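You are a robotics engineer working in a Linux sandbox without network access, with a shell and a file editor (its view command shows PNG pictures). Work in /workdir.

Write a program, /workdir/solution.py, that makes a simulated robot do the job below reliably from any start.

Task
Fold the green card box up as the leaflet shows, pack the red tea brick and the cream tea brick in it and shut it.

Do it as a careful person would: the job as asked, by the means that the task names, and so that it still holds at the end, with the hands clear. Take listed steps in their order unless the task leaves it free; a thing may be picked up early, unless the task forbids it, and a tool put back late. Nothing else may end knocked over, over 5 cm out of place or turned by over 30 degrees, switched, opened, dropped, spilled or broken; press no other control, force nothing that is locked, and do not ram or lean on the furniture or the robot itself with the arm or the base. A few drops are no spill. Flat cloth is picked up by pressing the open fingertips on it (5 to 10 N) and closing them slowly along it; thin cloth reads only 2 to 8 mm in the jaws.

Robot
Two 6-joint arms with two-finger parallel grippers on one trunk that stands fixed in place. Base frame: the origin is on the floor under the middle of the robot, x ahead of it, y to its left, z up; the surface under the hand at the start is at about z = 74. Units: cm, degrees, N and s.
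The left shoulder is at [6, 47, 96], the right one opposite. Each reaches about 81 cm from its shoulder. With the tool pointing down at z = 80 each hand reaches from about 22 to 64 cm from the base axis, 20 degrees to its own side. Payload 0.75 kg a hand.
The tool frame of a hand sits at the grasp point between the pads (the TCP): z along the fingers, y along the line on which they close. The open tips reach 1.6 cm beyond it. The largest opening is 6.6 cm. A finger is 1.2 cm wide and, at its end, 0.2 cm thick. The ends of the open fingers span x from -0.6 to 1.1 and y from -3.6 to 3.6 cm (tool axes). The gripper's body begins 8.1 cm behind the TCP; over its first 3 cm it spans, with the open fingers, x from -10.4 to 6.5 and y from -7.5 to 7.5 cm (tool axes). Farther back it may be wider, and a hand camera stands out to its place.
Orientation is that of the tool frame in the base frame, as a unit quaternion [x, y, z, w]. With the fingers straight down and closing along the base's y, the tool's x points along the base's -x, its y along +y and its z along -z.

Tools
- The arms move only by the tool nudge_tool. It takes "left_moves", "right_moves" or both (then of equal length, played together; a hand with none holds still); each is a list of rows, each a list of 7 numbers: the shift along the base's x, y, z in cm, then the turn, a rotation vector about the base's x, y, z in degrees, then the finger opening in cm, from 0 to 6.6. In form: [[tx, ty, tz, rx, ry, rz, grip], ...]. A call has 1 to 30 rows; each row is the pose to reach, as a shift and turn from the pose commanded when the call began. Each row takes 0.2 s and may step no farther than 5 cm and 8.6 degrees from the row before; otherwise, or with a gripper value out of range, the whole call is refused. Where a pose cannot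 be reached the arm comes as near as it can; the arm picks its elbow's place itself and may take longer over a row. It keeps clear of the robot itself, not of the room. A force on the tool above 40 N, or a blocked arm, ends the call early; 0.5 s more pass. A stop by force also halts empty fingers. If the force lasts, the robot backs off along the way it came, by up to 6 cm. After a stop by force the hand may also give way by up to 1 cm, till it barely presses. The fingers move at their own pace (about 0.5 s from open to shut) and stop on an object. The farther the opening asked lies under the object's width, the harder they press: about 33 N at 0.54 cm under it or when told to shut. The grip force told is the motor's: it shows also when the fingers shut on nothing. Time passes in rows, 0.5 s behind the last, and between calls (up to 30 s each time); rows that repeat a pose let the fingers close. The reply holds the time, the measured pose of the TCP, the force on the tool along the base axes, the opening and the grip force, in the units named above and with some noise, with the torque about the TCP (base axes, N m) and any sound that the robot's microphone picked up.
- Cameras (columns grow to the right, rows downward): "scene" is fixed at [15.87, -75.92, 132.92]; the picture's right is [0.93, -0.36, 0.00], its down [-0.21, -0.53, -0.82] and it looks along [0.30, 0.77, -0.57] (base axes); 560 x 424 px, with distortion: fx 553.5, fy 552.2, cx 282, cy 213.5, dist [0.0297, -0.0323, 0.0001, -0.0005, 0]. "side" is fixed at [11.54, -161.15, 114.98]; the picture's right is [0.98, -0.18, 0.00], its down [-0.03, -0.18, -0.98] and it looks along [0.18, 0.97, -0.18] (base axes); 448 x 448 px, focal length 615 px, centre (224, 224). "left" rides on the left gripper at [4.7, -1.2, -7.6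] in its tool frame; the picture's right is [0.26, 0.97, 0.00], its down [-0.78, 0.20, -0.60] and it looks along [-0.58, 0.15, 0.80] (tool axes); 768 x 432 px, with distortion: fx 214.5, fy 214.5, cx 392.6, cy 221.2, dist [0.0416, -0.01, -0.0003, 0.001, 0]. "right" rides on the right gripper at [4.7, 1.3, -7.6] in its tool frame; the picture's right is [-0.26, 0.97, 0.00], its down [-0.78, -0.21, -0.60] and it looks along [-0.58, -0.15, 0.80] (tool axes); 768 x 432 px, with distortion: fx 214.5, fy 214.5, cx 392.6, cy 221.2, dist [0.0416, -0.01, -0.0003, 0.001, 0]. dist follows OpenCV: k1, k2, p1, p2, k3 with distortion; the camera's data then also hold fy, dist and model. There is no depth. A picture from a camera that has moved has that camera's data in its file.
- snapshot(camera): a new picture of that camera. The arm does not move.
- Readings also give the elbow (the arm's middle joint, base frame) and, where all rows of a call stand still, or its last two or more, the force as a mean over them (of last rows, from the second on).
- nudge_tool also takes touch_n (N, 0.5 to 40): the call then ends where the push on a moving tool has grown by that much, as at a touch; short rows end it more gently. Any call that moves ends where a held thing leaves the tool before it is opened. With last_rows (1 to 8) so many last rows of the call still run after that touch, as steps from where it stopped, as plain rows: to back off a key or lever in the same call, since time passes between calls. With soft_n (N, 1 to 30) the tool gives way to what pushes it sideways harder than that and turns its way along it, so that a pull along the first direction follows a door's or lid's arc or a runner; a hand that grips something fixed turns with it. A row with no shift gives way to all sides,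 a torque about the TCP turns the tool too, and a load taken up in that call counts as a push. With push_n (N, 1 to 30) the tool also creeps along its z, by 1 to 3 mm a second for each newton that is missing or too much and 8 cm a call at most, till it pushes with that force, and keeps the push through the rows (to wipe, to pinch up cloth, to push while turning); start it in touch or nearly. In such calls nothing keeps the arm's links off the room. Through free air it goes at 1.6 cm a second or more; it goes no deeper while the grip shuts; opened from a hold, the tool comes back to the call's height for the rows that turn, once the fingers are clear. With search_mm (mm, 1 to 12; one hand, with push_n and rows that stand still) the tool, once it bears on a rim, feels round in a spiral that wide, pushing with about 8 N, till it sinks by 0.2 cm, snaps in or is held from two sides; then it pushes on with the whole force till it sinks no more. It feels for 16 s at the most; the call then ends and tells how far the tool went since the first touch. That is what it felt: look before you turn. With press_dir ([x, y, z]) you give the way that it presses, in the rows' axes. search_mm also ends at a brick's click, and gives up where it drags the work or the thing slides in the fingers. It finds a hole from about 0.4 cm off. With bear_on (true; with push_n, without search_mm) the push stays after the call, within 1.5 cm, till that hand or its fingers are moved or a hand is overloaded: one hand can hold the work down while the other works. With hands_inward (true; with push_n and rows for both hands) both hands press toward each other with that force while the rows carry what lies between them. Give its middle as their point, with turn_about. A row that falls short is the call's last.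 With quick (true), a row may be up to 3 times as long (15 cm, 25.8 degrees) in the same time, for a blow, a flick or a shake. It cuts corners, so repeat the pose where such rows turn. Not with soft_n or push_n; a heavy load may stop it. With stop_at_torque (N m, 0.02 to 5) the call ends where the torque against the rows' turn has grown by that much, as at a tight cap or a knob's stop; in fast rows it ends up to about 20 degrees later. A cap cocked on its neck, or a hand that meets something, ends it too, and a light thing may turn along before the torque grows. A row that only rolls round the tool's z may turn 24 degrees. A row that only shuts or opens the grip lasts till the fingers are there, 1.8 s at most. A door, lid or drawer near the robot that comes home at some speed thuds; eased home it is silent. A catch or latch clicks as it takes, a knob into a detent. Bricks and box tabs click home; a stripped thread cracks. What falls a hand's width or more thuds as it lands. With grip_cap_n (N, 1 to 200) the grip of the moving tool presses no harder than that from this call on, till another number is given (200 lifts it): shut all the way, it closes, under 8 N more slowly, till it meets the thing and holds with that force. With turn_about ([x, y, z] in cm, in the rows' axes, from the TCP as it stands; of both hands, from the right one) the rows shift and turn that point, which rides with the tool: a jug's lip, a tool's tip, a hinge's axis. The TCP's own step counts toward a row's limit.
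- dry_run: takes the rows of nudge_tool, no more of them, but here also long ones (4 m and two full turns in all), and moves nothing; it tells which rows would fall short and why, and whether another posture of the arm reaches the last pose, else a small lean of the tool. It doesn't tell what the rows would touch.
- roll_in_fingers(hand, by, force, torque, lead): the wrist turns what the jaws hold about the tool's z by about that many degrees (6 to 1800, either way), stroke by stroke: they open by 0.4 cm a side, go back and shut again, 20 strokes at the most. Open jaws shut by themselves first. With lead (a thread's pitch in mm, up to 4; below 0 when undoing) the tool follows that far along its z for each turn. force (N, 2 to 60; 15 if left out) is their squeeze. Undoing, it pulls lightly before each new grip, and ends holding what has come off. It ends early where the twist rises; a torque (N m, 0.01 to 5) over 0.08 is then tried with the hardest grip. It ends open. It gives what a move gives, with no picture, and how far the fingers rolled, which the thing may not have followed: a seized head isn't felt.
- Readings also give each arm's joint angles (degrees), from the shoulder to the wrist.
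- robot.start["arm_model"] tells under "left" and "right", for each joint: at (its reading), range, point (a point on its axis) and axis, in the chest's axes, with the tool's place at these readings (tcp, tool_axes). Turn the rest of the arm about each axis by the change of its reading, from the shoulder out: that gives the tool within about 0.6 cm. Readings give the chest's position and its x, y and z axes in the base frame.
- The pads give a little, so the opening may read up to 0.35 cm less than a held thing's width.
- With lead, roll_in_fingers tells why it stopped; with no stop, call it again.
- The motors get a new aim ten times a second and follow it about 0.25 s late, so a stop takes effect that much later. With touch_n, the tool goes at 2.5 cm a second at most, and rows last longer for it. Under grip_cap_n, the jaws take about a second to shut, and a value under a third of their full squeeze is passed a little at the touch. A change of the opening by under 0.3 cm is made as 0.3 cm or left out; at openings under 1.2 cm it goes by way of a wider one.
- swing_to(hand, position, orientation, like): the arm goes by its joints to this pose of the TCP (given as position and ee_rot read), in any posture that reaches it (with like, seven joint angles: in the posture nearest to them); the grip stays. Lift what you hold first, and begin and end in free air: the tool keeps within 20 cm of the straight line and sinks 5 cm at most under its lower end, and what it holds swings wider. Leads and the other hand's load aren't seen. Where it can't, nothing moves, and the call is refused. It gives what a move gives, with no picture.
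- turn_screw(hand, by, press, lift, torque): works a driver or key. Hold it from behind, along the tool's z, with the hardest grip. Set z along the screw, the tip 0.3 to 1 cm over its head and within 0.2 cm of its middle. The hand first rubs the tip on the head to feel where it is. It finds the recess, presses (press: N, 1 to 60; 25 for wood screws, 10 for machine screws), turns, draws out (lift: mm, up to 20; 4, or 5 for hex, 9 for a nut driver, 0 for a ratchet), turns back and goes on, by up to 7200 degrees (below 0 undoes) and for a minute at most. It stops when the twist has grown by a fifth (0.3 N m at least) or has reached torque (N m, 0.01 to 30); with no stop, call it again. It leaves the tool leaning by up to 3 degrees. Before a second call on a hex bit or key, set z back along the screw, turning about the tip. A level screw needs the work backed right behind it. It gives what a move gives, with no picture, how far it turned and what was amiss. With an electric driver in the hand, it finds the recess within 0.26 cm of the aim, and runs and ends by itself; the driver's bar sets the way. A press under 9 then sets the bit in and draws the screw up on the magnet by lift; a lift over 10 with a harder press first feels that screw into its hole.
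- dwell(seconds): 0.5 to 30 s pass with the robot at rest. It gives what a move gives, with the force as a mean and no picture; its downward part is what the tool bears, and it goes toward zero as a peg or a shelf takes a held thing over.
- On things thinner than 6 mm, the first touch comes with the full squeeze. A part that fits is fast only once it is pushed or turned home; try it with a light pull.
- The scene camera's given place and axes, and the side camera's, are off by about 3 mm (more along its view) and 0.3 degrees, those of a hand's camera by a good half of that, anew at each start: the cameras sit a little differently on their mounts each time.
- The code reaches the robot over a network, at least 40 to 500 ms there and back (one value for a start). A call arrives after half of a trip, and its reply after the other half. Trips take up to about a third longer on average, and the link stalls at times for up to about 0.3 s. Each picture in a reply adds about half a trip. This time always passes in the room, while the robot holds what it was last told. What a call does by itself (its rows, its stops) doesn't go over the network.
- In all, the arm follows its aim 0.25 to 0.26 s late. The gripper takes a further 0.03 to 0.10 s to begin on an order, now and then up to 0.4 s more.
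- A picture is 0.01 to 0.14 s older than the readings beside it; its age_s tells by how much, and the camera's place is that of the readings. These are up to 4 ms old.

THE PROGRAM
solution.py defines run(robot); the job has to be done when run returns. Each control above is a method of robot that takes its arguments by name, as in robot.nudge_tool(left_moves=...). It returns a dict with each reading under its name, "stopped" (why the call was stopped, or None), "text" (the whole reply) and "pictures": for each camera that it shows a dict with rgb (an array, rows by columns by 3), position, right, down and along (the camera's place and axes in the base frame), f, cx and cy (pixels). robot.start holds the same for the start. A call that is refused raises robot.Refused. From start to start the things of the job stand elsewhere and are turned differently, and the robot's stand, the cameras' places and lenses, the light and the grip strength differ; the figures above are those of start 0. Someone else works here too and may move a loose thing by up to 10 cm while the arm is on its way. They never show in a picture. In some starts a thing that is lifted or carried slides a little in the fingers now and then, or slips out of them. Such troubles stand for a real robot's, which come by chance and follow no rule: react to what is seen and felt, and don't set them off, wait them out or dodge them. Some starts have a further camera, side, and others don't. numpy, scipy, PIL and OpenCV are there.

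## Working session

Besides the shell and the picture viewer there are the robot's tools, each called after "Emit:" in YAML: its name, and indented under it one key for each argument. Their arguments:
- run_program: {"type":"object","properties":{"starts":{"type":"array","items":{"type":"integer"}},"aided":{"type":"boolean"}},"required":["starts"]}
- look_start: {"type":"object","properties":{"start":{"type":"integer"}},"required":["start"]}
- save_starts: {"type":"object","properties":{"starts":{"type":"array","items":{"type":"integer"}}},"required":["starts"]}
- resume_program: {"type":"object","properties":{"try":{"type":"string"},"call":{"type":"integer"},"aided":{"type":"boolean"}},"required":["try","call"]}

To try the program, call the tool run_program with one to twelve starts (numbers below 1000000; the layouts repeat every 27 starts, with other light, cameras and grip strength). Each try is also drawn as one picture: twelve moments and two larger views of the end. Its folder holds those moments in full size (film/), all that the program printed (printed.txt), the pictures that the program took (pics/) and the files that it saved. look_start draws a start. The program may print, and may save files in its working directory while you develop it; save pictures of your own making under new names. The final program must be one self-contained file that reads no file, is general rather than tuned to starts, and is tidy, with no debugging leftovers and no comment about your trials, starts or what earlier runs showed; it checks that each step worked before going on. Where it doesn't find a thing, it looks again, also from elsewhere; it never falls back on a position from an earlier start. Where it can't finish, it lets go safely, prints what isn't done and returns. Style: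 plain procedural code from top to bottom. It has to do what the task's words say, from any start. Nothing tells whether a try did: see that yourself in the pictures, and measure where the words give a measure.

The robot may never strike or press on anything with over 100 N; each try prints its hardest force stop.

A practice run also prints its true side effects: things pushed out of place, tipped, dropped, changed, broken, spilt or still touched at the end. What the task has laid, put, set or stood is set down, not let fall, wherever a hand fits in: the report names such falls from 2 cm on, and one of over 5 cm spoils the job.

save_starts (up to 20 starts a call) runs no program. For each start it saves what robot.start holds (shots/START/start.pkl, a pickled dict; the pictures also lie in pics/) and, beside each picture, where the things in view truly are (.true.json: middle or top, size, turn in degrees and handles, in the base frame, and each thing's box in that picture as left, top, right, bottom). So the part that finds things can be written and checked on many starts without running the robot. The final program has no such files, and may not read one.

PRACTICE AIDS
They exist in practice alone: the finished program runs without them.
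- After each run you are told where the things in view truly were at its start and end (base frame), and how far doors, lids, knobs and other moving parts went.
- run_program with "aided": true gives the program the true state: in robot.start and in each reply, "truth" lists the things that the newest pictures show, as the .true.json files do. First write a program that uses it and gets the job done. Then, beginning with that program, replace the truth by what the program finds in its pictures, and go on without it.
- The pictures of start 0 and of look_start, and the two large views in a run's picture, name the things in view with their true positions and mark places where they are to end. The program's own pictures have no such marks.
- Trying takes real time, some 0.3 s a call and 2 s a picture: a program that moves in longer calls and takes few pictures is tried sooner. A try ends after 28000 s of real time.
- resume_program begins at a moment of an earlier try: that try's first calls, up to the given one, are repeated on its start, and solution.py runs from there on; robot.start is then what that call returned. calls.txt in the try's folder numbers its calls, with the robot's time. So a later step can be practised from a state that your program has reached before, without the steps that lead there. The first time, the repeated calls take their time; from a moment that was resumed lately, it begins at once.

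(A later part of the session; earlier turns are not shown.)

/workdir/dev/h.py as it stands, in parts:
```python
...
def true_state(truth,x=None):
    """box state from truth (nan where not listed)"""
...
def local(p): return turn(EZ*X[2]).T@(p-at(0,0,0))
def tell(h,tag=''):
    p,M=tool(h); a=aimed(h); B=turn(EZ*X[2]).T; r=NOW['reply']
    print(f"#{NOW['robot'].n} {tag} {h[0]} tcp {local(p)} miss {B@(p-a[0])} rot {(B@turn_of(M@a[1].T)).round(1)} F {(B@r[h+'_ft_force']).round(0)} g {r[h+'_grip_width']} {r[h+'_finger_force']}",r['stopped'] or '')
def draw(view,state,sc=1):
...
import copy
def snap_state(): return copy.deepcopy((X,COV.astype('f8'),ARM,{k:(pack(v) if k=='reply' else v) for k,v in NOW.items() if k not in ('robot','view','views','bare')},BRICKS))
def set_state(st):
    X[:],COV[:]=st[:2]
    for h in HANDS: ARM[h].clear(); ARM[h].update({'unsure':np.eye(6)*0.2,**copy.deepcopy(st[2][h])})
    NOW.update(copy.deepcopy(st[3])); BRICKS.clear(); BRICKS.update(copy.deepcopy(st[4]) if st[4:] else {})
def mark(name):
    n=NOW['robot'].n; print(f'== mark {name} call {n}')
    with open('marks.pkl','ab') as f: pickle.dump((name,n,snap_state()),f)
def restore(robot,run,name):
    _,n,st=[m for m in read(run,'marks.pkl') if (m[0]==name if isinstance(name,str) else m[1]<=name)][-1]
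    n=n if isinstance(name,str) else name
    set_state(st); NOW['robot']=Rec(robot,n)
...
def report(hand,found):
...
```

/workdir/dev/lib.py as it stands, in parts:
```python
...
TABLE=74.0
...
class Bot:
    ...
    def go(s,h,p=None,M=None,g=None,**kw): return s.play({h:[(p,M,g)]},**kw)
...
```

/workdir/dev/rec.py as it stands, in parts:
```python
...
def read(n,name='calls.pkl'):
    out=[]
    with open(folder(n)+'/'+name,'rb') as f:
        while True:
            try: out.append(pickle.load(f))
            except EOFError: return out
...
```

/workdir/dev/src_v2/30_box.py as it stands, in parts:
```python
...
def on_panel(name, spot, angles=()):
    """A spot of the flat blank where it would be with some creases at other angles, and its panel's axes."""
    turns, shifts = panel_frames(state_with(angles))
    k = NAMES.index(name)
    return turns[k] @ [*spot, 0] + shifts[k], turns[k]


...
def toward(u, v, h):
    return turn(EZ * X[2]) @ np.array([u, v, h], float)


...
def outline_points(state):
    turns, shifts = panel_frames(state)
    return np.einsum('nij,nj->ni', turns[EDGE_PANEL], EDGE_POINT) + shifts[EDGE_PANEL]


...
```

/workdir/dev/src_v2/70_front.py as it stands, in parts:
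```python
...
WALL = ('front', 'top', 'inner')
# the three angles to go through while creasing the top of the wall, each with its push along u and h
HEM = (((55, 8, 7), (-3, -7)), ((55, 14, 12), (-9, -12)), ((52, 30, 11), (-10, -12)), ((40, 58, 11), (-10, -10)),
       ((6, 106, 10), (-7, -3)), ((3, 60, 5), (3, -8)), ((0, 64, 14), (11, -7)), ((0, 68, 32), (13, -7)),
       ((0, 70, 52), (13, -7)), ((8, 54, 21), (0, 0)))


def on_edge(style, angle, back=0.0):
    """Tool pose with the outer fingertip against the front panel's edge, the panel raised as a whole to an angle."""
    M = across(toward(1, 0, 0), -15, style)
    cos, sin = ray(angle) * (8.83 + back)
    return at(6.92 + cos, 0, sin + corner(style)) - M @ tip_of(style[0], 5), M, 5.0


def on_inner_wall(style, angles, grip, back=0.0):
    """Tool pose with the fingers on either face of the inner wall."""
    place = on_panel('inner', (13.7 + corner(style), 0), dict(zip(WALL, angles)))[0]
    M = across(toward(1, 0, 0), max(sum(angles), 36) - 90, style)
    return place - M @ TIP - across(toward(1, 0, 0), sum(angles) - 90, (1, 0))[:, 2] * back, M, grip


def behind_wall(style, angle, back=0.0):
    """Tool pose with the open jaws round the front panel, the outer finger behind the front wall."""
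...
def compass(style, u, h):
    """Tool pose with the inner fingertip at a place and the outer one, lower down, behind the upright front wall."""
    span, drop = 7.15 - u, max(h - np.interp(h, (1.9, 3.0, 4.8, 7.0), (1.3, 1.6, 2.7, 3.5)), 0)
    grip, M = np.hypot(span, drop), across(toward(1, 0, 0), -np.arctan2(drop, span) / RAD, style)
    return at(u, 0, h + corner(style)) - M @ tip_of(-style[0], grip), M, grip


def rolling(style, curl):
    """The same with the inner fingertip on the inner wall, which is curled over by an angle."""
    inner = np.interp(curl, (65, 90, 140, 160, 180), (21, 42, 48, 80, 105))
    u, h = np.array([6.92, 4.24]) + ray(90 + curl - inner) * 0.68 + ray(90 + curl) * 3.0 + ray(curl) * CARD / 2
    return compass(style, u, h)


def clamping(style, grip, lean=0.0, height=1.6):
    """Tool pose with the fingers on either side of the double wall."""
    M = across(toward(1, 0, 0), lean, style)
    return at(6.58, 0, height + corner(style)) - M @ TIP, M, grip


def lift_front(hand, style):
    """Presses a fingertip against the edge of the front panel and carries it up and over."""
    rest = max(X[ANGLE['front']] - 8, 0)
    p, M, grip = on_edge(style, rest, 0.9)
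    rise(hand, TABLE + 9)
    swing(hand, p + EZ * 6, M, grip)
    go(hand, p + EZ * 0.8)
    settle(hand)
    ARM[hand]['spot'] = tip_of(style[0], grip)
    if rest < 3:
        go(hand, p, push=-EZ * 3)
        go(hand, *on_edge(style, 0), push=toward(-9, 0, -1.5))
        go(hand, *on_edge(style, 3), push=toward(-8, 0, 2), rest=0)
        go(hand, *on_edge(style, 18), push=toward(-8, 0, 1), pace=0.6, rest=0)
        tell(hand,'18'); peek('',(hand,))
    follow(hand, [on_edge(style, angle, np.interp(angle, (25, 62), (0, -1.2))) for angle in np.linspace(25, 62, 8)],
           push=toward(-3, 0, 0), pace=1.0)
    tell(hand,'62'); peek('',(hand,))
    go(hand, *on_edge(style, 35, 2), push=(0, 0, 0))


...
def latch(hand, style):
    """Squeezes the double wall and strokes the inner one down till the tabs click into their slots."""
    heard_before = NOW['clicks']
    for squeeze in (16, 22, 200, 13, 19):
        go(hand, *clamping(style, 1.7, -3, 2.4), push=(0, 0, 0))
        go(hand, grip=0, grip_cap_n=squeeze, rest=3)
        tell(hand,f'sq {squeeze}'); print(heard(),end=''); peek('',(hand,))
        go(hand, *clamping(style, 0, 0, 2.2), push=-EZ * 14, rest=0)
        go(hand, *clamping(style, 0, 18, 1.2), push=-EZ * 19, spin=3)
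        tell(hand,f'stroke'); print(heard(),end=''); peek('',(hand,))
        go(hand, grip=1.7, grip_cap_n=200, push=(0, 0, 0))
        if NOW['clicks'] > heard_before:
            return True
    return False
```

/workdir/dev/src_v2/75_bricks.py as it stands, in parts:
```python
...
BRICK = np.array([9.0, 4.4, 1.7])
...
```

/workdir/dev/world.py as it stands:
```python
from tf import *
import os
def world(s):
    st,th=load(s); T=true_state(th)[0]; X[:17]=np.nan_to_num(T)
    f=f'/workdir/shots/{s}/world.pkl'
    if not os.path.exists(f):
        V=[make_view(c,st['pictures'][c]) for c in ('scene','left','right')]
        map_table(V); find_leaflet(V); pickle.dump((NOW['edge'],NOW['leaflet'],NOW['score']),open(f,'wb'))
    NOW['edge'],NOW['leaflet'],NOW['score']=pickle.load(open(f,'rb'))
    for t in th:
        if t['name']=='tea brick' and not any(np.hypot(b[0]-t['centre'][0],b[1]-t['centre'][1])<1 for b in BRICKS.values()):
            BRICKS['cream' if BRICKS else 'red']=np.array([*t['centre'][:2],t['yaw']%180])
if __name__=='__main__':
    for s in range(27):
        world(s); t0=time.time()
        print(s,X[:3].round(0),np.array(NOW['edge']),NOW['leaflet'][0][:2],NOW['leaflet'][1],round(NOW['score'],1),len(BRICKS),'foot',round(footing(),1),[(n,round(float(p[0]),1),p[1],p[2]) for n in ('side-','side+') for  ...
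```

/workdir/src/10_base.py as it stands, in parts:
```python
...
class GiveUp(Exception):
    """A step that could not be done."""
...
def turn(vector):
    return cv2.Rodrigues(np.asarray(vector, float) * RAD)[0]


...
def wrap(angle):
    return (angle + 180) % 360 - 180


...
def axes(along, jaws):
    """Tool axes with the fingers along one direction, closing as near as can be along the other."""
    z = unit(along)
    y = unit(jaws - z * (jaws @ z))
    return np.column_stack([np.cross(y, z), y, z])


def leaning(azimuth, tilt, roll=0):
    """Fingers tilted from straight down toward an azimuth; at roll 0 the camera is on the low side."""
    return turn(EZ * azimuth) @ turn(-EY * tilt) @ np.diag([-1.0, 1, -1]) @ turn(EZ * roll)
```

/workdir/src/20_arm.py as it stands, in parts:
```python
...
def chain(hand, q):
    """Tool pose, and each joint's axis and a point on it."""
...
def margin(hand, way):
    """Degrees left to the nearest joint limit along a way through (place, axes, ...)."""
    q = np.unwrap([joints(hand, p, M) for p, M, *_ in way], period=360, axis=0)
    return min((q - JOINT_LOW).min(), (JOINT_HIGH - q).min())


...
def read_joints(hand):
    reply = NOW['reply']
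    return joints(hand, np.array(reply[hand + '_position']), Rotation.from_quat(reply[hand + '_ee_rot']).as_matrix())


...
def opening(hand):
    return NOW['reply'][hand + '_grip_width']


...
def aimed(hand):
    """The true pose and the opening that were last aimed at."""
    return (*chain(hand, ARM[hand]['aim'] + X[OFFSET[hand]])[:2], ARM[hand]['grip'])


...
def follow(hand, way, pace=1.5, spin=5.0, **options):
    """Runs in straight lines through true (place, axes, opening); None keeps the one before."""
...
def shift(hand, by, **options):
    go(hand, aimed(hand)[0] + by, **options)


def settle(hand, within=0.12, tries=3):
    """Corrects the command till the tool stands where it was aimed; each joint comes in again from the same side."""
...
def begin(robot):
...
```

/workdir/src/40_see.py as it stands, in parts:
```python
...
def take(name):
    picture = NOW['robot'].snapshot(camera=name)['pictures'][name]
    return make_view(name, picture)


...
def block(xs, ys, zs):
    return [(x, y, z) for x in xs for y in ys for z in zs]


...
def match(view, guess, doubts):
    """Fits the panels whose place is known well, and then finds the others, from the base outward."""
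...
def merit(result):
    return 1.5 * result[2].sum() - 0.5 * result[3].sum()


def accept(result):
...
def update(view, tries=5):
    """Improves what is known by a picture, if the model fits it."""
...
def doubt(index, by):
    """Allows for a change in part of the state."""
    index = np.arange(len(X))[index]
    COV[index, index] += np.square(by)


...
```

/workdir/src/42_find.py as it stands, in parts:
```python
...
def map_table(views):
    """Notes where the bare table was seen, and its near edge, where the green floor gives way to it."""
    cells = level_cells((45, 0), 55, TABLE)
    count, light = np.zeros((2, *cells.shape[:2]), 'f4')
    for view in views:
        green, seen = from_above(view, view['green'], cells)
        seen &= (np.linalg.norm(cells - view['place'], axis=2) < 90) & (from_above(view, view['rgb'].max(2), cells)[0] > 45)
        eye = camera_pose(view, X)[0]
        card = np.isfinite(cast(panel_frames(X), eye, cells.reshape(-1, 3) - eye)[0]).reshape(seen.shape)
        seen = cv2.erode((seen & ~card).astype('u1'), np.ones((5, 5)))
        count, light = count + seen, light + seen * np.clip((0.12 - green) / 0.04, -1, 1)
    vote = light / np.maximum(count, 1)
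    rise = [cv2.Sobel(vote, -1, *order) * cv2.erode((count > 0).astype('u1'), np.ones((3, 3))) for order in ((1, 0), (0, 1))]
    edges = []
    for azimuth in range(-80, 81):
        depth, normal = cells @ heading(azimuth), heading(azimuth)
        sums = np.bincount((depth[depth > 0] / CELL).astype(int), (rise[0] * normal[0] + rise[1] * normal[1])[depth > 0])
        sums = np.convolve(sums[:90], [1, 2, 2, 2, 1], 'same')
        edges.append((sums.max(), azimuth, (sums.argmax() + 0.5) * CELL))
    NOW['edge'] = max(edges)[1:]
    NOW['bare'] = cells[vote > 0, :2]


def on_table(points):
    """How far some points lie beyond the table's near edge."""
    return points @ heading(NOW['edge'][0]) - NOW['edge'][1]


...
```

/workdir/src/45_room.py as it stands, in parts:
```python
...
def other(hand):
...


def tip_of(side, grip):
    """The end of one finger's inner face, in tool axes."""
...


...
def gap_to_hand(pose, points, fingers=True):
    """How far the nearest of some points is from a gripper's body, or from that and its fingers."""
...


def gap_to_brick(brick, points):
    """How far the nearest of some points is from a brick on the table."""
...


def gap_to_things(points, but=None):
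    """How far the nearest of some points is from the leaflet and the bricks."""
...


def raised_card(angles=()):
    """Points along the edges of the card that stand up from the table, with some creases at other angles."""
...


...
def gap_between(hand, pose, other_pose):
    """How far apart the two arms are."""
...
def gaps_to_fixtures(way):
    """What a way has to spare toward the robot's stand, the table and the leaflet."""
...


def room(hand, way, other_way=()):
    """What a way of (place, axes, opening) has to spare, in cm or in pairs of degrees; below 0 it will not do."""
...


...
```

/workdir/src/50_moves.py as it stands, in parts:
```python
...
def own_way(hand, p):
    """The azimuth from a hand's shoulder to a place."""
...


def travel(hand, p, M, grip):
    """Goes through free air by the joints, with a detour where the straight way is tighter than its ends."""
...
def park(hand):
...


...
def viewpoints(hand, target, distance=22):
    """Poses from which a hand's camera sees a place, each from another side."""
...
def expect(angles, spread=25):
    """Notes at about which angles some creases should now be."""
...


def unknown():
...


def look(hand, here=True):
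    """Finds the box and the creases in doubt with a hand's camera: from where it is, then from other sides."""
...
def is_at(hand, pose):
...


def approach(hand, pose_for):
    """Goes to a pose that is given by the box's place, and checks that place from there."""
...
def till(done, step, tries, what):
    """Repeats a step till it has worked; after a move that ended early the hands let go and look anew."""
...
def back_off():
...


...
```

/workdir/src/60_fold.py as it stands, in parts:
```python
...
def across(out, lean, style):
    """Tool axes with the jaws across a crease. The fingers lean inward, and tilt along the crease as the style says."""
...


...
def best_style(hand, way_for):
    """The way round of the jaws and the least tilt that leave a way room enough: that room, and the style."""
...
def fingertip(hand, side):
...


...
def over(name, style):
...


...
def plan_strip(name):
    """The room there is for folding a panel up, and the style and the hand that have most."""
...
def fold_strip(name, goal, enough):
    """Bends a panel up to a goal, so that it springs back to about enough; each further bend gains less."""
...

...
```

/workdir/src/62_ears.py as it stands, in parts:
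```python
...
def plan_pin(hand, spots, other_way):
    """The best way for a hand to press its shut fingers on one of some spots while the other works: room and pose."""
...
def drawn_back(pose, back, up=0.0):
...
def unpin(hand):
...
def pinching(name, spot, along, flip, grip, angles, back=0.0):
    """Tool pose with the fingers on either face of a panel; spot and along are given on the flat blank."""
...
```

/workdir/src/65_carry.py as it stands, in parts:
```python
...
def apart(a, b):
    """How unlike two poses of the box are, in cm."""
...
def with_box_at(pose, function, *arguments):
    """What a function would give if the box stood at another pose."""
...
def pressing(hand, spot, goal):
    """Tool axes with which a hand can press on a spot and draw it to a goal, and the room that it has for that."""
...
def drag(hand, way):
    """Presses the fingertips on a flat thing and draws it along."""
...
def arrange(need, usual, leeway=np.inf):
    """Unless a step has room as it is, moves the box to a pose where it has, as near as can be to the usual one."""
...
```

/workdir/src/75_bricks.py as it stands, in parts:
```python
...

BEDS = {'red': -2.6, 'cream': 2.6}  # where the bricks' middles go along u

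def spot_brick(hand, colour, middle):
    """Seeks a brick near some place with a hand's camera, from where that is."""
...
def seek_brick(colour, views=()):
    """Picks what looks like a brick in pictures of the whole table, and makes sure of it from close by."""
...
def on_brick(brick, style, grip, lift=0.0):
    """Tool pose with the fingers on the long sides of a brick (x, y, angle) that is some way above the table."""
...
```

```bash
cd /workdir && python - <<'E'
def sub(f,a,b,n=1):
    s=open(f).read(); assert a in s,(f,a); open(f,'w').write(s.replace(a,b) if n==0 else s.replace(a,b,n))
def cut(f,a,b,new):
    s=open(f).read(); i=s.index(a); j=s.index(b,i+1) if b else len(s); open(f,'w').write(s[:i]+new+s[j:])
sub('src/42_find.py',"NOW['bare'] = cells[vote > 0, :2]","NOW['floor'] = cells[vote < -0.5, :2]")
sub('src/42_find.py',"Notes where the bare table was seen, and its near edge, where the green floor gives way to it.","Notes where the green floor was seen, and the near edge of the table, where the floor gives way to it.")
sub('dev/h.py',"'views','bare')","'views','floor')")
sub('dev/h.py',"BRICKS.clear();","NOW.setdefault('floor',np.array([[-99.,0]])); BRICKS.clear();")
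cut('src/70_front.py','# the three angles','def on_edge','''# the three angles to go through while creasing the top of the wall, each with its push along u and h
HEM = (((55, 8, 7), (-3, -7)), ((55, 14, 12), (-9, -12)), ((52, 30, 11), (-10, -12)), ((40, 58, 11), (-10, -10)),
       ((6, 106, 10), (-7, -3)), ((8, 60, 5), (0, 0)))


''')
cut('src/70_front.py','def lift_front',None,'''def front_way(style):
    return ([on_edge(style, 0), on_edge(style, 62, -1.2)] + [on_inner_wall(style, step, 0) for step in ((22, 0, 0), HEM[4][0])]
            + [behind_wall(style, 9), compass(style, 3.0, 8.6), clamping(style, 0, 18)])


def plan_front():
    """The room there is for the right hand to make the front wall, its style, and two poses for the left to hold the card."""
    landing = at(17.5, 0, 0)[None]
    spare, style = best_style('right', front_way)
    spare = min(spare + 0.5, on_table(landing)[0], gap_to_things(landing) - 1)
    if spare < 0:
        return spare, None, None, None
    far = plan_pin('left', [(-9, 2), (-9, 5)], [on_edge(style, 62, -1.2), on_inner_wall(style, HEM[3][0], 0)])
    near = plan_pin('left', [(-1.5, 4), (-3, 4)], [behind_wall(style, 9), behind_wall(style, 88), rolling(style, 75)])
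    return min(spare, far[0] + 0.5, near[0] + 0.5), style, far[1], near[1]


def lift_front(style):
    """Presses a fingertip against the edge of the front panel and carries it up and over."""
    hand, rest = 'right', max(X[ANGLE['front']] - 8, 0)
    approach(hand, lambda: drawn_back(on_edge(style, rest, 0.9), 0, 6))
    go(hand, *drawn_back(on_edge(style, rest, 0.9), 0, 0.8))
    settle(hand)
    ARM[hand]['spot'] = tip_of(style[0], 5)
    expect({'front': 20}, 10)
    if rest < 3:
        go(hand, *on_edge(style, 0, 0.9), push=-EZ * 3)
        go(hand, *on_edge(style, 0), push=toward(-9, 0, -1.5))
        go(hand, *on_edge(style, 3), push=toward(-8, 0, 2), rest=0)
        go(hand, *on_edge(style, 18), push=toward(-8, 0, 1), pace=0.6, rest=0)
    follow(hand, [on_edge(style, angle, np.interp(angle, (25, 62), (0, -1.2))) for angle in np.linspace(25, 62, 8)],
           push=toward(-3, 0, 0), pace=1.0)
    note(hand, 'lift', 'inner')  # dev
    go(hand, *on_edge(style, 35, 2), push=(0, 0, 0))


def hem(style):
    """Pinches the inner wall and bends it over, pushing along the front wall so that the wall's top takes the crease."""
    hand, angles = 'right', np.array([X[ANGLE[name]] for name in WALL])
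    go(hand, *on_inner_wall(style, angles, 2.0, 3.5))
    settle(hand, 0.2)
    go(hand, *on_inner_wall(style, angles, 2.0))
    go(hand, grip=0)
    ARM[hand]['spot'] = TIP + EZ * 2
    expect({'top': 50}, 20)
    expect({'front': 12, 'inner': 5}, 5)
    for goal, (u, h) in HEM:
        follow(hand, [on_inner_wall(style, step, 0) for step in np.linspace(angles, goal, 6)[1:]],
               push=toward(u, 0, h), spin=6)
        angles = goal
        if goal[1] > 50: note(hand, f'hem {goal} g {opening(hand)}', 'inner')  # dev
    go(hand, grip=2.4)
    go(hand, *on_inner_wall(style, angles, 2.4, 4))


def crease_front():
    """Lifts the front panel off the table and creases the top of the wall."""
    arrange(lambda: plan_front()[0], USUAL, 2)
    _, style, pose, _ = plan_front()
    park('right')
    pin('left', pose, 18)
    for _ in range(4):
        if X[ANGLE['front']] < 14:
            lift_front(style)
            look('right')
    if X[ANGLE['front']] >= 14:
        approach('right', lambda: on_inner_wall(style, [X[ANGLE[name]] for name in WALL], 2.0, 3.5))
        hem(style)
        look('right')
    unpin('left')


def raise_front(style):
    """Pushes the front wall upright from behind and brings the other finger over the inner wall."""
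    hand, rest = 'right', X[ANGLE['front']]
    approach(hand, lambda: drawn_back(behind_wall(style, rest, 1.0), 8))
    go(hand, *drawn_back(behind_wall(style, rest, 1.0), 0, 0.3))
    settle(hand, 0.2)
    ARM[hand]['spot'] = tip_of(style[0], 6.6)
    expect({'front': 60, 'inner': 40})
    go(hand, *behind_wall(style, rest), push=toward(-3, 0, 0))
    for start, goal in itertools.pairwise(np.linspace(rest, 87, 4)):
        cos, sin = ray(goal)
        follow(hand, [behind_wall(style, angle) for angle in np.linspace(start, goal, 4)[1:]],
               push=toward(-5 * sin - 2 * cos, 0, 3 * cos), pace=0.8, rest=0)
    note(hand, 'raised', 'inner')  # dev
    ARM[hand]['spot'] = TIP
    follow(hand, [compass(style, 2.0, 8.0), compass(style, 3.0, 8.6)], pace=0.8, push=toward(-3, 0, 0))


def roll(style):
    """Curls the inner wall over the ears with one fingertip; half way the left hand makes room."""
    hand, curl = 'right', 65
    follow(hand, [compass(style, 3.8, 7.0)], pace=0.4)
    for goal, (u, h) in ((95, (-1, -6)), (115, (0, -10)), (130, (0, -8)), (150, (0, -4)), (172, (0, -3))):
        follow(hand, [rolling(style, step) for step in np.linspace(curl, goal, 4)[1:]], push=toward(u, 0, h), pace=0.4)
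        curl = goal
        for force in (13, 17, 21):
            if goal == 130 and fingertip(hand, -style[0])[2] > TABLE + 3.3:
                go(hand, push=-EZ * force)
        if goal in (95, 130, 172): note(hand, f'roll {goal} tip {local(fingertip(hand,-style[0]))}', 'inner')  # dev
        if goal == 95:
            unpin('left')
            shift('left', toward(-8, 0, 3))


def latch(style):
    """Squeezes the double wall and strokes the inner one down till the tabs click into their slots."""
    hand = 'right'
    for squeeze in (16, 22, 200, 13, 19):
        go(hand, *clamping(style, 1.7, -3, 2.4), push=(0, 0, 0))
        go(hand, grip=0, grip_cap_n=squeeze, rest=3)
        note(hand, f'squeeze {squeeze} g {opening(hand)} clicks {NOW["clicks"]}', 'inner')  # dev
        if NOW['clicks'] < 2:
            go(hand, *clamping(style, 0, 0, 2.2), push=-EZ * 14, rest=0)
            go(hand, *clamping(style, 0, 18, 1.2), push=-EZ * 19, spin=3)
            note(hand, f'stroke g {opening(hand)} clicks {NOW["clicks"]}', 'inner')  # dev
        go(hand, grip=1.7, grip_cap_n=200, push=(0, 0, 0))
        if NOW['clicks'] >= 2:
            break
    go(hand, grip=3.5)
    go(hand, *clamping(style, 3.5, 0, 8))


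def make_front():
    """Raises the front wall and rolls its top and inner wall over the ears."""
    arrange(lambda: plan_front()[0], USUAL, 3)
    _, style, _, pose = plan_front()
    if X[ANGLE['front']] < 75:
        pin('left', pose, 18)
        raise_front(style)
        roll(style)
    else:
        approach('right', lambda: clamping(style, 5, 0, 7.5))
        go('right', *clamping(style, 5, 0, 2.4))
    latch(style)
    park('left')
    expect({name: 90 for name in ('side+', 'side-', 'front ear+', 'front ear-')}, 3)
    if NOW['clicks'] >= 2:
        expect({'front': 90, 'top': 83, 'inner': 97}, 1.5)
    doubt(slice(0, 3), (0.7, 0.7, 2))
    look('right')


def fold_front():
    till(lambda: X[ANGLE['top']] > 40, crease_front, 3, 'the top of the front wall is not creased')
    NOW['clicks'] = 0
    till(lambda: NOW['clicks'] >= 2, make_front, 4, 'the front wall is not locked')
''')
s=open('src/75_bricks.py').read()
s=s.replace("{'red': -2.6, 'cream': 2.6}","{'red': -2.9, 'cream': 2.2}")
s+='''

def brick_outline(brick):
    return np.array(block(np.linspace(-4.5, 4.5, 5), (-2.2, 0, 2.2), [0])) @ turn(EZ * brick[2]).T + [*brick[:2], TABLE]


def carry_way(brick, goal, style, lift, grip=0.0):
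    """Tool poses from where a brick lies to over its goal: low at first, and at a lift for the last 17 cm."""
    far = np.linalg.norm((goal - brick)[:2])
    return [on_brick(brick, style, grip)] + [
        on_brick(brick + (goal - brick) * f, (*style[:2], style[2] * (1 - f)), grip,
                 np.interp(far * (1 - f), (17, 22), (lift, min(lift, 2.2)))) for f in np.linspace(0, 1, 9)]


def plan_carry(hand, brick, goal, lift):
    """The room there is for carrying a brick to a goal, the brick's pose as it is to be taken, and the style."""
    best = (-np.inf, None, None)
    for tilt, lean in sorted(itertools.product((0, 10, -10, 18, -18, 25, -25, 32, -32, 38, -38), (0, 8, -8, 14, -14)),
                             key=lambda way: abs(way[0]) + 2.5 * abs(way[1])):
        cost = 0.01 * (abs(tilt) + 2.5 * abs(lean))
        for flip, half_turn in itertools.product((1, -1), (0, 180)):
            start, style = np.array([*brick[:2], goal[2] + wrap(brick[2] + half_turn - goal[2])]), (flip, tilt, lean)
            most = min(1.5, *(margin(hand, [pose]) / 2 for pose in (on_brick(start, style, 6.6), on_brick(goal, (flip, tilt, 0), 0))))
            if most - cost > best[0]:
                way = carry_way(start, goal, style, lift, 5)[::3] + [on_brick(goal, (flip, tilt, 0), 5)]
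                best = max(best, (min(most, room(hand, way)) - cost, start, style), key=lambda plan: plan[0])
    return best


def best_carry(brick, goal, lift):
    return max([(*plan_carry(hand, brick, goal, lift), hand) for hand in HANDS], key=lambda plan: plan[0])


def carry(colour, goal, lift, under):
    """Takes a brick by its long sides and sets it down at a goal, on something of some thickness."""
    _, brick, style, hand = best_carry(BRICKS[colour], goal, lift)
    print(f'carry {colour} {brick} -> {goal} {hand} {style} {_:.1f}')  # dev
    park(other(hand))
    travel(hand, *on_brick(brick, style, 6.6, 6))
    if not spot_brick(hand, colour, brick):
        seek_brick(colour)
    change = BRICKS[colour] - brick
    change[2] = wrap(2 * change[2]) / 2
    if apart(change, 0) > 2.5:
        raise Jam('the brick has been moved')
    brick = brick + change
    if not is_at(hand, on_brick(brick, style, 6.6, 6)):
        travel(hand, *on_brick(brick, style, 6.6, 6))
    go(hand, *on_brick(brick, style, 6.6, 2.5))
    settle(hand, 0.25)
    go(hand, *on_brick(brick, style, 6.6))
    go(hand, grip=0, grip_cap_n=16)
    print(f'grasp {opening(hand)}')  # dev
    if not 3.8 < opening(hand) < 4.9:
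        raise Jam('the brick is not in the jaws')
    follow(hand, carry_way(brick, goal, style, lift)[1:], carrying=True)
    settle(hand, 0.15)
    style, wide = (*style[:2], 0), BRICK[1] + 0.6
    if opening(hand) < 3.8:
        raise Jam('the brick has slipped out')
    go(hand, *on_brick(goal, style, 0, under), push=-EZ * 2, pace=0.8, carrying=True)
    go(hand, grip=wide, grip_cap_n=200, push=(0, 0, 0))
    BRICKS[colour] = goal
    go(hand, *on_brick(goal, style, wide, 7), pace=1.0)
    go(hand, grip=6.6)
    if not spot_brick(hand, colour, goal):
        seek_brick(colour)


def can_lie(brick, colour, card):
    """Whether a brick can lie at a place: well on the table, and clear of some card and of all other things."""
    points = brick_outline(brick)
    return (on_table(points).min() > 1 and gap_to_things(points, colour) > 2 and gap_to_brick(brick, card) > 2
            and np.linalg.norm(NOW['floor'] - brick[:2], axis=1).min() > 5)


def draw_near(colour):
    """Draws a brick that no hand can take along the table to where one can."""
    brick, card = BRICKS[colour], outline_points(X)[::4]
    for step in sorted(np.array(block(range(-12, 13, 2), range(-16, 17, 2), [0])), key=np.linalg.norm)[1:]:
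        gap = lambda f: min(gap_to_brick(brick + step * f, card), gap_to_things(brick_outline(brick + step * f), colour))
        if can_lie(brick + step, colour, card) and min(gap(f) for f in (0.25, 0.5, 0.75)) > min(gap(0) - 0.1, 1):
            spot = np.array([*brick[:2], TABLE + BRICK[2]])
            spare, way, hand = max([(*pressing(hand, spot, spot + step), hand) for hand in HANDS], key=lambda plan: plan[0])
            if spare > 0 and best_carry(brick + step, brick + step, 1.5)[0] > 0.9:
                print(f'drag {colour} {step} {hand}')  # dev
                drag(hand, way)
                BRICKS[colour] = brick + step
                return find_again(colour)
    raise GiveUp(f'the {colour} brick lies out of reach')


def find_again(colour):
    """Looks at the place where a brick should be, and all over the table if it is not there."""
    place = np.array([*BRICKS[colour][:2], TABLE])
    hand = min(HANDS, key=lambda hand: np.linalg.norm(place - ARM[hand]['shoulder']))
    park(other(hand))
    for pose in itertools.islice(viewpoints(hand, place, 20), 2):
        travel(hand, *pose)
        if spot_brick(hand, colour, place):
            return
    seek_brick(colour)


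def working_ground():
    """Points of the card where it lies, and on its way to the usual pose, with room for a finger in front."""
    points = [with_box_at(pose, outline_points, X)[::6] for pose in np.linspace(X[:3], USUAL, 7)]
    return np.vstack(points + [with_box_at(USUAL, at, 18, 0, 0)])


def move_aside(colour):
    """Sets a brick down out of the way of the folding, if a hand reaches such a place."""
    if NOW['stale']:
        find_again(colour)
    NOW['stale'], brick, card = True, BRICKS[colour], working_ground()
    if best_carry(brick, brick, 1.5)[0] < 0.1:
        return draw_near(colour)
    for x, y, _ in sorted(block(range(28, 64, 2), range(-38, 40, 2), [0]), key=lambda place: np.hypot(*(place - brick)[:2])):
        for hand in HANDS:
            goal = np.array([x, y, own_way(hand, np.array([x, y, 0]))])
            if (np.hypot(*(goal - ARM[hand]['shoulder'])[:2]) < 63 and gap_to_brick(goal, card) > 3
                    and can_lie(goal, colour, card) and plan_carry(hand, brick, goal, 2.4)[0] > 0.1):
                return carry(colour, goal, 2.4, 0)
    NOW['left lying'].add(colour)


def clear_ground():
    NOW['left lying'] = set()
    for colour in sorted(BRICKS, key=lambda colour: BRICKS[colour][1]):
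        NOW['stale'] = False
        till(lambda: colour in NOW['left lying'] or gap_to_brick(BRICKS[colour], working_ground()) > 1.5,
             lambda: move_aside(colour), 5, f'the {colour} brick is in the way')


def bed(colour):
    return np.array([*at(BEDS[colour], 0, 0)[:2], X[2] + 90])


def is_packed(colour):
    u, v, _ = ((brick_outline(BRICKS[colour]) - at(0, 0, 0)) @ turn(EZ * X[2])).T
    return abs(u.mean() - BEDS[colour]) < 1.2 and u.max() < 5.3 and np.abs(v).max() < 6.8


def pack(colour):
    find_again(colour)
    if is_packed(colour):
        return
    if best_carry(BRICKS[colour], BRICKS[colour], 1.5)[0] < 0.1:
        return draw_near(colour)
    arrange(lambda: best_carry(BRICKS[colour], bed(colour), 4.95)[0], (44, 6, -58))
    hand = best_carry(BRICKS[colour], bed(colour), 4.95)[3]
    park(other(hand))
    look(hand, False)
    carry(colour, bed(colour), 4.95, CARD)


def pack_brick(colour):
    till(lambda: is_packed(colour), lambda: pack(colour), 7, f'the {colour} brick is not in the box')
    del BRICKS[colour]
'''
open('src/75_bricks.py','w').write(s)
E
cat > src/80_lid.py <<'E'
# ---------------------------------------------------------------- the back wall and the lid

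LID_POSE = (44, 8, -58)


def holding_flap(flip, back, flap, grip, away=0.0):
    """Tool pose with the fingers on either face of the flap."""
    return pinching('flap', (-25.3, 0), (1, 0), flip, grip, dict(back=back, lid=0, flap=flap), away)


def cupping(flip, back, lid, away=0.0, ahead=0.0, grip=6.6):
    """Tool pose with one fingertip on the lid's outer face, at its end while it is low, and the other behind the box."""
    end = on_panel('lid', (-23.8, 0), dict(back=back, lid=lid))[0]
    lean = np.interp(back + lid, (45, 100, 160, 180), (25, 40, 40, 32))
    depth = np.interp(back + lid, (72, 100, 150), (2.5, 7.3, 8.6))
    M, (cos, sin) = across(toward(1, 0, 0), lean, (flip, 0)), ray(max(back + lid, 113 - lean))
    tip = end + toward(cos, 0, -sin) * depth - toward(sin, 0, cos) * (CARD / 2 + 0.15 + away)
    return tip + toward(ahead, 0, 0) - M @ tip_of(flip, grip), M, grip


def cupping_way(flip):
    return [cupping(flip, back, lid) for back, lid in ((24, 0), (70, 8), (90, 12), (90, 70), (90, 90))]


def best_flip(way_for):
    return max((room('left', way_for(flip)), flip) for flip in (1, -1))


def plan_back():
    """The room there is for raising the back wall; how the right hand holds, and how the left lifts and pushes."""
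    hold = best_style('right', lambda style: [clamping(style, 3, 0, height) for height in (1.2, 7.5)])
    lift = best_flip(lambda flip: [holding_flap(flip, back, 63 + back / 2, 0, away) for back, away in ((0, 5), (0, 0), (48, 0))])
    push = best_flip(lambda flip: cupping_way(flip)[:3])
    return min(hold[0] + 0.4, lift[0], push[0]), hold[1], lift[1], push[1]


def lift_lid(flip):
    """Lifts the lid and the back wall by the flap."""
    hand, flap = 'left', max(X[ANGLE['flap']], 66)
    approach(hand, lambda: holding_flap(flip, X[ANGLE['back']], flap, 3, 5))
    settle(hand, 0.3)
    go(hand, *holding_flap(flip, X[ANGLE['back']], flap, 3))
    go(hand, grip=0)
    ARM[hand]['spot'] = TIP
    expect({'back': 24}, 12)
    for back in (12, 24, 36, 48):
        cos, sin = ray(back)
        go(hand, *holding_flap(flip, back, flap + (88 - flap) * back / 48, 0),
           push=toward(2 * sin - 3 * cos, 0, 2 * cos + 3 * sin), rest=0)
    note(hand, f'lift lid g {opening(hand)}', 'lid')  # dev
    NOW['robot'].dwell(seconds=5)
    go(hand, *holding_flap(flip, 28, flap - 3, 0), push=(0, 0, 0))
    go(hand, grip=3.5)
    go(hand, *holding_flap(flip, 28, flap - 3, 3.5, 5))


def push_back_up(flip):
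    """Gets behind the lid and pushes till the back wall stands."""
    hand, back, lid = 'left', X[ANGLE['back']] - 4, max(X[ANGLE['lid']], 0)
    approach(hand, lambda: drawn_back(cupping(flip, back, lid, 2.0), 0, 9))
    go(hand, *cupping(flip, back, lid, 2.0))
    ARM[hand]['spot'] = tip_of(flip, 6.6)
    follow(hand, [cupping(flip, back + (92 - back) * f, lid + 12 * f, ahead=0.8 * f) for f in np.linspace(0, 1, 14)])
    note(hand, 'back up', 'lid')  # dev


def raise_back():
    """The right hand holds the box by its front wall while the left lifts the lid and stands the back wall up."""
    arrange(lambda: plan_back()[0], LID_POSE, 4)
    _, style, lift_flip, push_flip = plan_back()
    park('left')
    approach('right', lambda: clamping(style, 3.2, 0, 7.5))
    settle('right', 0.3)
    go('right', *clamping(style, 3.2, 0, 1.2))
    go('right', grip=0)
    ARM['right']['spot'] = TIP
    go('right', *clamping(style, 0, 5, 1.2), push=-EZ * 7)
    if X[ANGLE['back']] < 17:
        lift_lid(lift_flip)
        look('left')
    if X[ANGLE['back']] >= 17:
        lid = X[ANGLE['lid']]
        push_back_up(push_flip)
        expect({'back': 45}, 12)
        NOW['robot'].dwell(seconds=10)
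        follow('left', [cupping(push_flip, back, lid) for back in np.linspace(90, 48, 8)] + [cupping(push_flip, 48, lid, 1.5)])
        shift('left', EZ * 8)
    go('right', *clamping(style, 3.2, 0, 1.2), push=(0, 0, 0))
    go('right', *clamping(style, 3.2, 0, 7.5))
    look('left', False)


def before_front(M, u, h):
    """Tool pose with the shut fingertips at a place in the box's middle plane."""
    return at(u, 0, h) - M @ TIP, M, 0.0


def plan_shut():
    """The room there is for shutting the lid, the left hand's way round, and the right hand's axes."""
    spare, flip = best_flip(cupping_way)
    if spare < 0:
        return spare, None, None
    card = np.vstack([raised_card(dict(back=90, lid=lid)) for lid in range(20, 91, 10)])
    best = (-np.inf, None)
    for skew, tilt, roll in itertools.product((0, 20, 40, 60, 80), (18, 26, 34, 42), (0, 45, -45, 90, -90, 135, -135)):
        M = leaning(own_way('right', at(8, 0, 0)) + skew, tilt, roll)
        way = [before_front(M, 8.1, 0.4), before_front(M, 6.1, 6.8)]
        most = min(1.5, margin('right', way + [drawn_back(way[0], 6)]) / 2 - 1) - 0.005 * tilt
        if most > best[0]:
            there = min(most, gap_to_hand(way[0], card, False) - 1, room('right', way[:1], cupping_way(flip)[3:]))
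            best = (there, M) if there > best[0] else best
    return min(spare, best[0] + 0.4, on_table(at(9, 0, 0))), flip, best[1]


def tuck_flap(flip, M):
    """The right hand bends the flap in while the left brings the lid down over it."""
    go('right', push=(0, 0, 0))
    follow('right', [before_front(M, 10.5, 2), before_front(M, 9.5, 7.6)])
    settle('right', 0.2)
    note('right', 'beside', 'lid')  # dev
    for (u, h), force in (((7.6, 7.6), 1), ((6.8, 7.2), 4), ((6.1, 6.8), 5)):
        go('left', push=toward(2 + 0.8 * force, 0, -3), rest=0)
        go('right', *before_front(M, u, h), push=toward(-force, 0, -1), pace=0.5)
    note('right', f'pushed {local(fingertip("right",0))}', 'lid')  # dev
    for h, lid in ((6.0, 73), (5.3, 78)):
        go('right', *before_front(M, 6.1, h), push=toward(-5, 0, -2), pace=0.5)
        go('left', *cupping(flip, 90, lid, grip=5.0), push=toward(5, 0, -5))
    go('left', push=toward(5, 0, -8))
    note('right', f'down {local(fingertip("right",0))}', 'lid')  # dev
    go('right', *before_front(M, 8, 6), push=(0, 0, 0), pace=0.5)
    note('right', 'off', 'lid')  # dev
    follow('right', [before_front(M, 10, 5), before_front(M, 9.5, 1)])
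    go('right', *before_front(M, 8.1, 0.4), push=-EZ * 10)


def shut():
    """With the right hand before the box as a stop, pushes the lid up and over, tucks the flap in and presses it home."""
    arrange(lambda: plan_shut()[0], LID_POSE, 3)
    _, flip, M = plan_shut()
    park('left')
    look('right', False)
    pin('right', before_front(M, 8.1, 0.4), 10)
    start = max(X[ANGLE['lid']], 0) + 14
    push_back_up(flip)
    try:
        follow('left', [cupping(flip, 90, lid, ahead=0.5) for lid in np.linspace(min(start, 68), 68, 8)],
               pace=1.0, push=toward(2, 0, -4))
        go('left', *cupping(flip, 90, 68, grip=5.2))
        tuck_flap(flip, M)
        for lid, force in ((85, 8), (90, 12), (92, 20)):
            go('left', *cupping(flip, 90, lid, grip=5.2), push=toward(4, 0, -force))
        note('right', 'pressed', 'lid')  # dev
        NOW['robot'].dwell(seconds=10)
        go('left', push=(0, 0, 0))
        shift('left', toward(-0.5, 0, 1.5), pace=0.3)
        go('left', *drawn_back(cupping(flip, 60, 50, 2.0), 0, 5))
    finally:
        expect({'back': 55, 'lid': 55}, 8)
    unpin('right')
    park('left')
    park('right')
    see_lid()


def see_lid():
    """Tells a shut lid from one that has sprung open by which of the two fits a picture better."""
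    view = take('left') if not travel('left', *next(viewpoints('left', at(-3, 0, 0), 30))) else None
    doubt(slice(0, 3), (0.5, 0.5, 1.5))
    known, results = (X.copy(), COV.copy()), []
    for back, lid, flap, spread in ((87, 94, 85, 3), (85, 76, 75, 5), (55, 55, 70, 8)):
        X[:], COV[:] = known
        expect({'back': back, 'lid': lid, 'flap': flap}, spread)
        results.append(match(view, X, COV))
    print('see_lid', [(round(merit(r)), r[0][[ANGLE['back'], ANGLE['lid']]].round()) for r in results])  # dev
    found = accept(max(results, key=merit))
    report('left', found)  # dev
    if not found:
        look('left', False)


def is_shut():
    return X[ANGLE['back']] > 80 and X[ANGLE['back']] + X[ANGLE['lid']] > 173
E
cat > src/90_run.py <<'E'
# ---------------------------------------------------------------- the job

def fold_lid_edges():
    """Folds the wings and the flap in while the lid still lies on the table; the flap is to stay springy."""
    for name in sorted(('wing+', 'wing-'), key=lambda name: -plan_strip(name)[0]):
        fold_strip(name, 163, 92)
    fold_strip('flap', 100, 46)


def run(robot):
    begin(robot)
    steps = [('find the things', survey), ('make room', clear_ground), ('fold the sides up', fold_sides),
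             ('fold the ears in', fold_ears), ('make the front wall', fold_front),
             ('fold the wings and the flap', fold_lid_edges),
             ('raise the back wall', lambda: till(lambda: X[ANGLE['back']] > 38, raise_back, 4, 'the back wall is not up')),
             ('pack the red brick', lambda: pack_brick('red')), ('pack the cream brick', lambda: pack_brick('cream')),
             ('shut the lid', lambda: till(is_shut, shut, 4, 'the lid does not stay shut'))]
    steps = dev_steps(steps)  # dev
    try:
        while steps:
            mark(steps[0][0])  # dev
            steps[0][1]()
            del steps[0]
    except (GiveUp, Jam, robot.Refused) as trouble:
        print(f'Stopped: {trouble}. Not done: {", ".join(name for name, _ in steps)}.')
    back_off()
E
cat >> dev/h.py <<'E'
def note(hand,text,name=None):
    if name and 'truth' in NOW['robot'].start:
        r=NOW['robot'].snapshot(camera=hand); t,tl=true_state(r['truth']); text+=" is "+"/".join(f"{t[ANGLE[n]]:.0f}" for n in {'inner':WALL,'lid':('back','lid','flap')}.get(name,(name,)))
        if tl and tl[0]>2: text+=f' tilt {tl[0]}'
    print(f"#{NOW['robot'].n}",text)
DEV={}
def dev_steps(steps):
    if 'resume' in DEV: restore(NOW['robot'].rb,*DEV['resume'])
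    names=[n for n,_ in steps]; find=lambda w:[k for k,n in enumerate(names) if w in n][0]
    return steps[find(DEV.get('first','find')):find(DEV.get('last','shut'))+1]
E
cat > dev/dry.py <<'E'
"""dry run of the planner with a perfect robot and no pictures"""
import h; from h import *
from world import world
import traceback
class Fake:
    n=0; start={}
    class Refused(Exception): pass
    def dwell(s,**k): pass
FIX={17:((44,14.75),(48,37.5),38),12:((45,18.75),(52.5,33),27),3:((0,29.75),(68.5,8.5),15),6:((44,23.25),(51.5,42.5),53),21:((45,18.75),(49.5,42.5),39),26:((45,18.75),(54,36),37),0:((0,29.25),(64.5,10),9),18:((0,20),(63,10),0)}
def f_send(hand,poses,carrying=False,**o):
    p,M,g=poses[-1]; a=ARM[hand]; a['command']=p,M; a['grip']=g; NOW['robot'].n+=1
    P,MM=chain(hand,a['aim'])[:2]; r=NOW['reply']
    r[hand+'_position']=P; r[hand+'_ee_rot']=Rotation.from_matrix(MM).as_quat(); r[hand+'_grip_width']=4.3 if (o.get('grip_cap_n')==16 or carrying) else max(g,0.2)
    pose=(P,MM,max(g,0)); G=[margin(hand,[pose])+2,*gaps_to_fixtures([pose]),gap_between(hand,pose,aimed(other(hand)))-1.5]
    if min(G)<-0.5: LOG.append(f"BAD {hand} {np.round(G,1)} {[f.name for f in traceback.extract_stack()[-6:-3]]}")
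def f_look(hand,here=True):
    if not here: travel(hand,*next(viewpoints(hand,at(0,0,0))))
    for n in unknown():
        k=ANGLE[n]; v=X[k]
        X[k]={'side':{30:45}.get(round(v),82),'wing':{30:45}.get(round(v),95),'flap':{30:60}.get(round(v),60)}.get(n[:4],86 if 'ear' in n else v); COV[k,k]=1
    COV[3:17,3:17]=np.eye(14)*.01
def f_latch(style,_l=latch): NOW['clicks']=2; _l(style)
def f_see(): X[ANGLE['back']],X[ANGLE['lid']]=87,94
LOG=[]
def pr(*a,**k):
    t=' '.join(str(x) for x in a)
    if not t.startswith(('#','==','grasp')): LOG.append(t)
h.__dict__.update(send=f_send,look=f_look,spot_brick=lambda *a:True,recall_command=lambda hand:None,settle=lambda *a:None,feel_flat_edge=lambda *a:-3,note=lambda *a:None,mark=lambda n:LOG.append('|'+n.split()[-1]),latch=f_latch,see_lid=f_see,print=pr,begin=lambda r:None)
DEV['first']='room'
np.set_printoptions(precision=0)
for s in map(int,sys.argv[1:]):
    world(s); NOW['reply']=dict(NOW['reply']); NOW['robot']=Fake(); NOW['floor']=np.array([[-99.,0]]); LOG.clear(); t0=time.time()
    if s in FIX: e,l,a=FIX[s]; NOW['edge']=e; NOW['leaflet']=np.array([*l,TABLE]),a
    for hand in HANDS: h.park(hand)
    h.run(NOW['robot'])
    import builtins; builtins.print(s,f'{time.time()-t0:.0f}s',re.sub(r'\s+',' ',' '.join(dict.fromkeys(LOG))).replace('. ',' ').replace('.]',']'),flush=True)
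E
cd dev && timeout 550 python dry.py 20 0 12
```

```text
Traceback (most recent call last):
  File "/workdir/dev/dry.py", line 35, in <module>
    h.run(NOW['robot'])
    ~~~~~^^^^^^^^^^^^^^
  File "/workdir/src/90_run.py", line 22, in run
    steps[0][1]()
    ~~~~~~~~~~~^^
  File "/workdir/src/90_run.py", line 16, in <lambda>
    ('pack the red brick', lambda: pack_brick('red')), ('pack the cream brick', lambda: pack_brick('cream')),
                                   ~~~~~~~~~~^^^^^^^
  File "/workdir/src/75_bricks.py", line 197, in pack_brick
    till(lambda: is_packed(colour), lambda: pack(colour), 7, f'the {colour} brick is not in the box')
    ~~~~^^^^^^^^^^^^^^^^^^^^^^^^^^^^^^^^^^^^^^^^^^^^^^^^^^^^^^^^^^^^^^^^^^^^^^^^^^^^^^^^^^^^^^^^^^^^^
  File "/workdir/src/50_moves.py", line 124, in till
    step()
    ~~~~^^
  File "/workdir/src/75_bricks.py", line 197, in <lambda>
    till(lambda: is_packed(colour), lambda: pack(colour), 7, f'the {colour} brick is not in the box')
                                            ~~~~^^^^^^^^
  File "/workdir/dev/rec.py", line 3, in pack
    r=dict(r)
ValueError: dictionary update sequence element #0 has length 1; 2 is required
```

```bash
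cd /workdir && sed -i 's/^def pack(colour)/def put_in(colour)/; s/lambda: pack(colour)/lambda: put_in(colour)/' src/75_bricks.py && cd dev && (timeout 550 python dry.py 20 0 12 2 > o1.txt 2>&1 & timeout 550 python dry.py 17 26 3 8 > o2.txt 2>&1; wait; cat o1.txt o2.txt)
```

```text
20 15s |room |up |in slide [ 41 9 -76] -> [ 40 13 -50] left side- (-1, 0) |wall slide [ 40 13 -50] -> [ 38 7 -50] left side- (-1, 0) |flap slide [ 38 7 -50] -> [ 44 9 -65] left side- (-1, 0) |brick slide [ 44 9 -65] -> [ 44 5 -60] left side- (-1, 0) carry red [ 40 -22 -54] -> [43 8 30] right (1, 32, 0) 1.2 carry cream [ 54 -25 67] -> [45 3 30] right (-1, 25, 0) 1.2 |lid slide [ 44 5 -60] -> [ 44 9 -65] left side- (-1, 0)
0 14s |room |up drag card (-2, 0, 0) left slide [43 8 75] -> [ 40 13 -50] left side+ (1, 0) |in |wall slide [ 40 13 -50] -> [ 38 7 -50] left side- (-1, 0) |flap slide [ 38 7 -50] -> [ 44 9 -65] left side- (-1, 0) slide [ 44 9 -65] -> [ 46 9 -75] left side- (-1, 0) |brick slide [ 46 9 -75] -> [ 44 7 -60] left side- (-1, 0) carry red [ 38 -31 178] -> [43 10 30] right (-1, 38, 0) 1.1 carry cream [ 57 -31 46] -> [45 5 30] right (-1, 25, 0) 1.2 |lid
12 29s |room carry red [ 52 -4 111] -> [ 54 -10 38] right (-1, 10, 14) 1.1 drag cream [-4 -6 0] left |up |in slide [ 31 13 -34] -> [ 36 13 -95] left side+ (1, 0) slide [ 36 13 -95] -> [ 34 11 -75] left side+ (1, 0) |wall slide [ 34 11 -75] -> [ 34 7 -70] left side+ (1, 0) |flap slide [ 34 7 -70] -> [ 44 15 -55] left side+ (1, 0) slide [ 44 15 -55] -> [ 40 13 -65] left side- (-1, 0) |brick slide [ 40 13 -65] -> [ 40 9 -40] left side- (-1, 0) carry red [ 54 -10 38] -> [38 11 50] right (-1, 32, 0) 1.2 carry cream [51 5 51] -> [42 8 50] left (1, 0, 14) 1.1 |lid slide [ 40 9 -40] -> [ 44 7 -65] left side- (-1, 0)
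2 16s |room |up drag card (-4, -2, 0) left |in slide [45 6 57] -> [ 40 13 -50] left side+ (1, 0) |wall slide [ 40 13 -50] -> [ 38 7 -50] left side- (-1, 0) |flap slide [ 38 7 -50] -> [ 44 9 -65] left side- (-1, 0) |brick slide [ 44 9 -65] -> [ 44 5 -60] left side- (-1, 0) carry red [ 40 -33 -10] -> [43 8 30] right (1, 32, 0) 1.2 carry cream [ 61 -27 -7] -> [45 3 30] right (1, 18, 0) 1.3 |lid slide [ 44 5 -60] -> [ 44 9 -65] left side- (-1, 0)
17 15s |room carry cream [53 -0 59] -> [ 46 -14 40] right (-1, 25, 8) 1.1 |up |in slide [38 22 85] -> [ 40 13 -50] left side+ (1, 0) |wall slide [ 40 13 -50] -> [ 38 7 -50] left side- (-1, 0) |flap slide [ 38 7 -50] -> [ 44 9 -65] left side- (-1, 0) |brick slide [ 44 9 -65] -> [ 44 5 -60] left side- (-1, 0) carry red [ 56 -13 75] -> [43 8 30] right (-1, 32, 0) 1.2 carry cream [ 46 -14 40] -> [45 3 30] right (-1, 25, 0) 1.2 |lid slide [ 44 5 -60] -> [ 44 9 -65] left side- (-1, 0)
26 16s |room |up |in slide [ 35 14 -28] -> [ 40 13 -50] left side- (-1, 0) |wall slide [ 40 13 -50] -> [ 38 7 -50] left side- (-1, 0) |flap slide [ 38 7 -50] -> [ 44 9 -65] left side- (-1, 0) |brick slide [ 44 9 -65] -> [ 44 5 -60] left side- (-1, 0) carry red [ 54 -15 51] -> [43 8 30] right (-1, 32, 0) 1.2 carry cream [ 62 17 -37] -> [45 3 30] left (-1, 18, 0) 0.7 |lid slide [ 44 5 -60] -> [ 44 9 -65] left side- (-1, 0)
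3 15s |room |up drag card (-2, 0, 0) left slide [ 44 4 -112] -> [ 40 13 -50] left side- (-1, 0) |in |wall slide [ 40 13 -50] -> [ 38 7 -50] left side- (-1, 0) |flap slide [ 38 7 -50] -> [ 44 9 -65] left side- (-1, 0) slide [ 44 9 -65] -> [ 46 9 -80] left side- (-1, 0) |brick slide [ 46 9 -80] -> [ 44 7 -60] left side- (-1, 0) carry red [ 48 -25 149] -> [43 10 30] right (-1, 38, 0) 1.1 carry cream [ 64 -20 5] -> [45 5 30] right (1, 25, 0) 1.2 |lid
8 16s |room drag cream [ 0 -4 0] left carry cream [52 2 70] -> [ 46 -14 40] right (-1, 25, 14) 0.9 |up slide [ 32 11 -58] -> [ 40 13 -50] left side+ (1, 0) |in |wall slide [ 40 13 -50] -> [ 38 7 -50] left side- (-1, 0) |flap slide [ 38 7 -50] -> [ 44 9 -65] left side- (-1, 0) |brick drag red [ 0 -4 0] right slide [ 44 9 -65] -> [ 44 5 -60] left side- (-1, 0) carry red [ 59 -16 -24] -> [43 8 30] right (1, 32, 0) 1.2 carry cream [ 46 -14 40] -> [45 3 30] right (-1, 25, 0) 1.2 |lid slide [ 44 5 -60] -> [ 44 9 -65] left side- (-1, 0)
```

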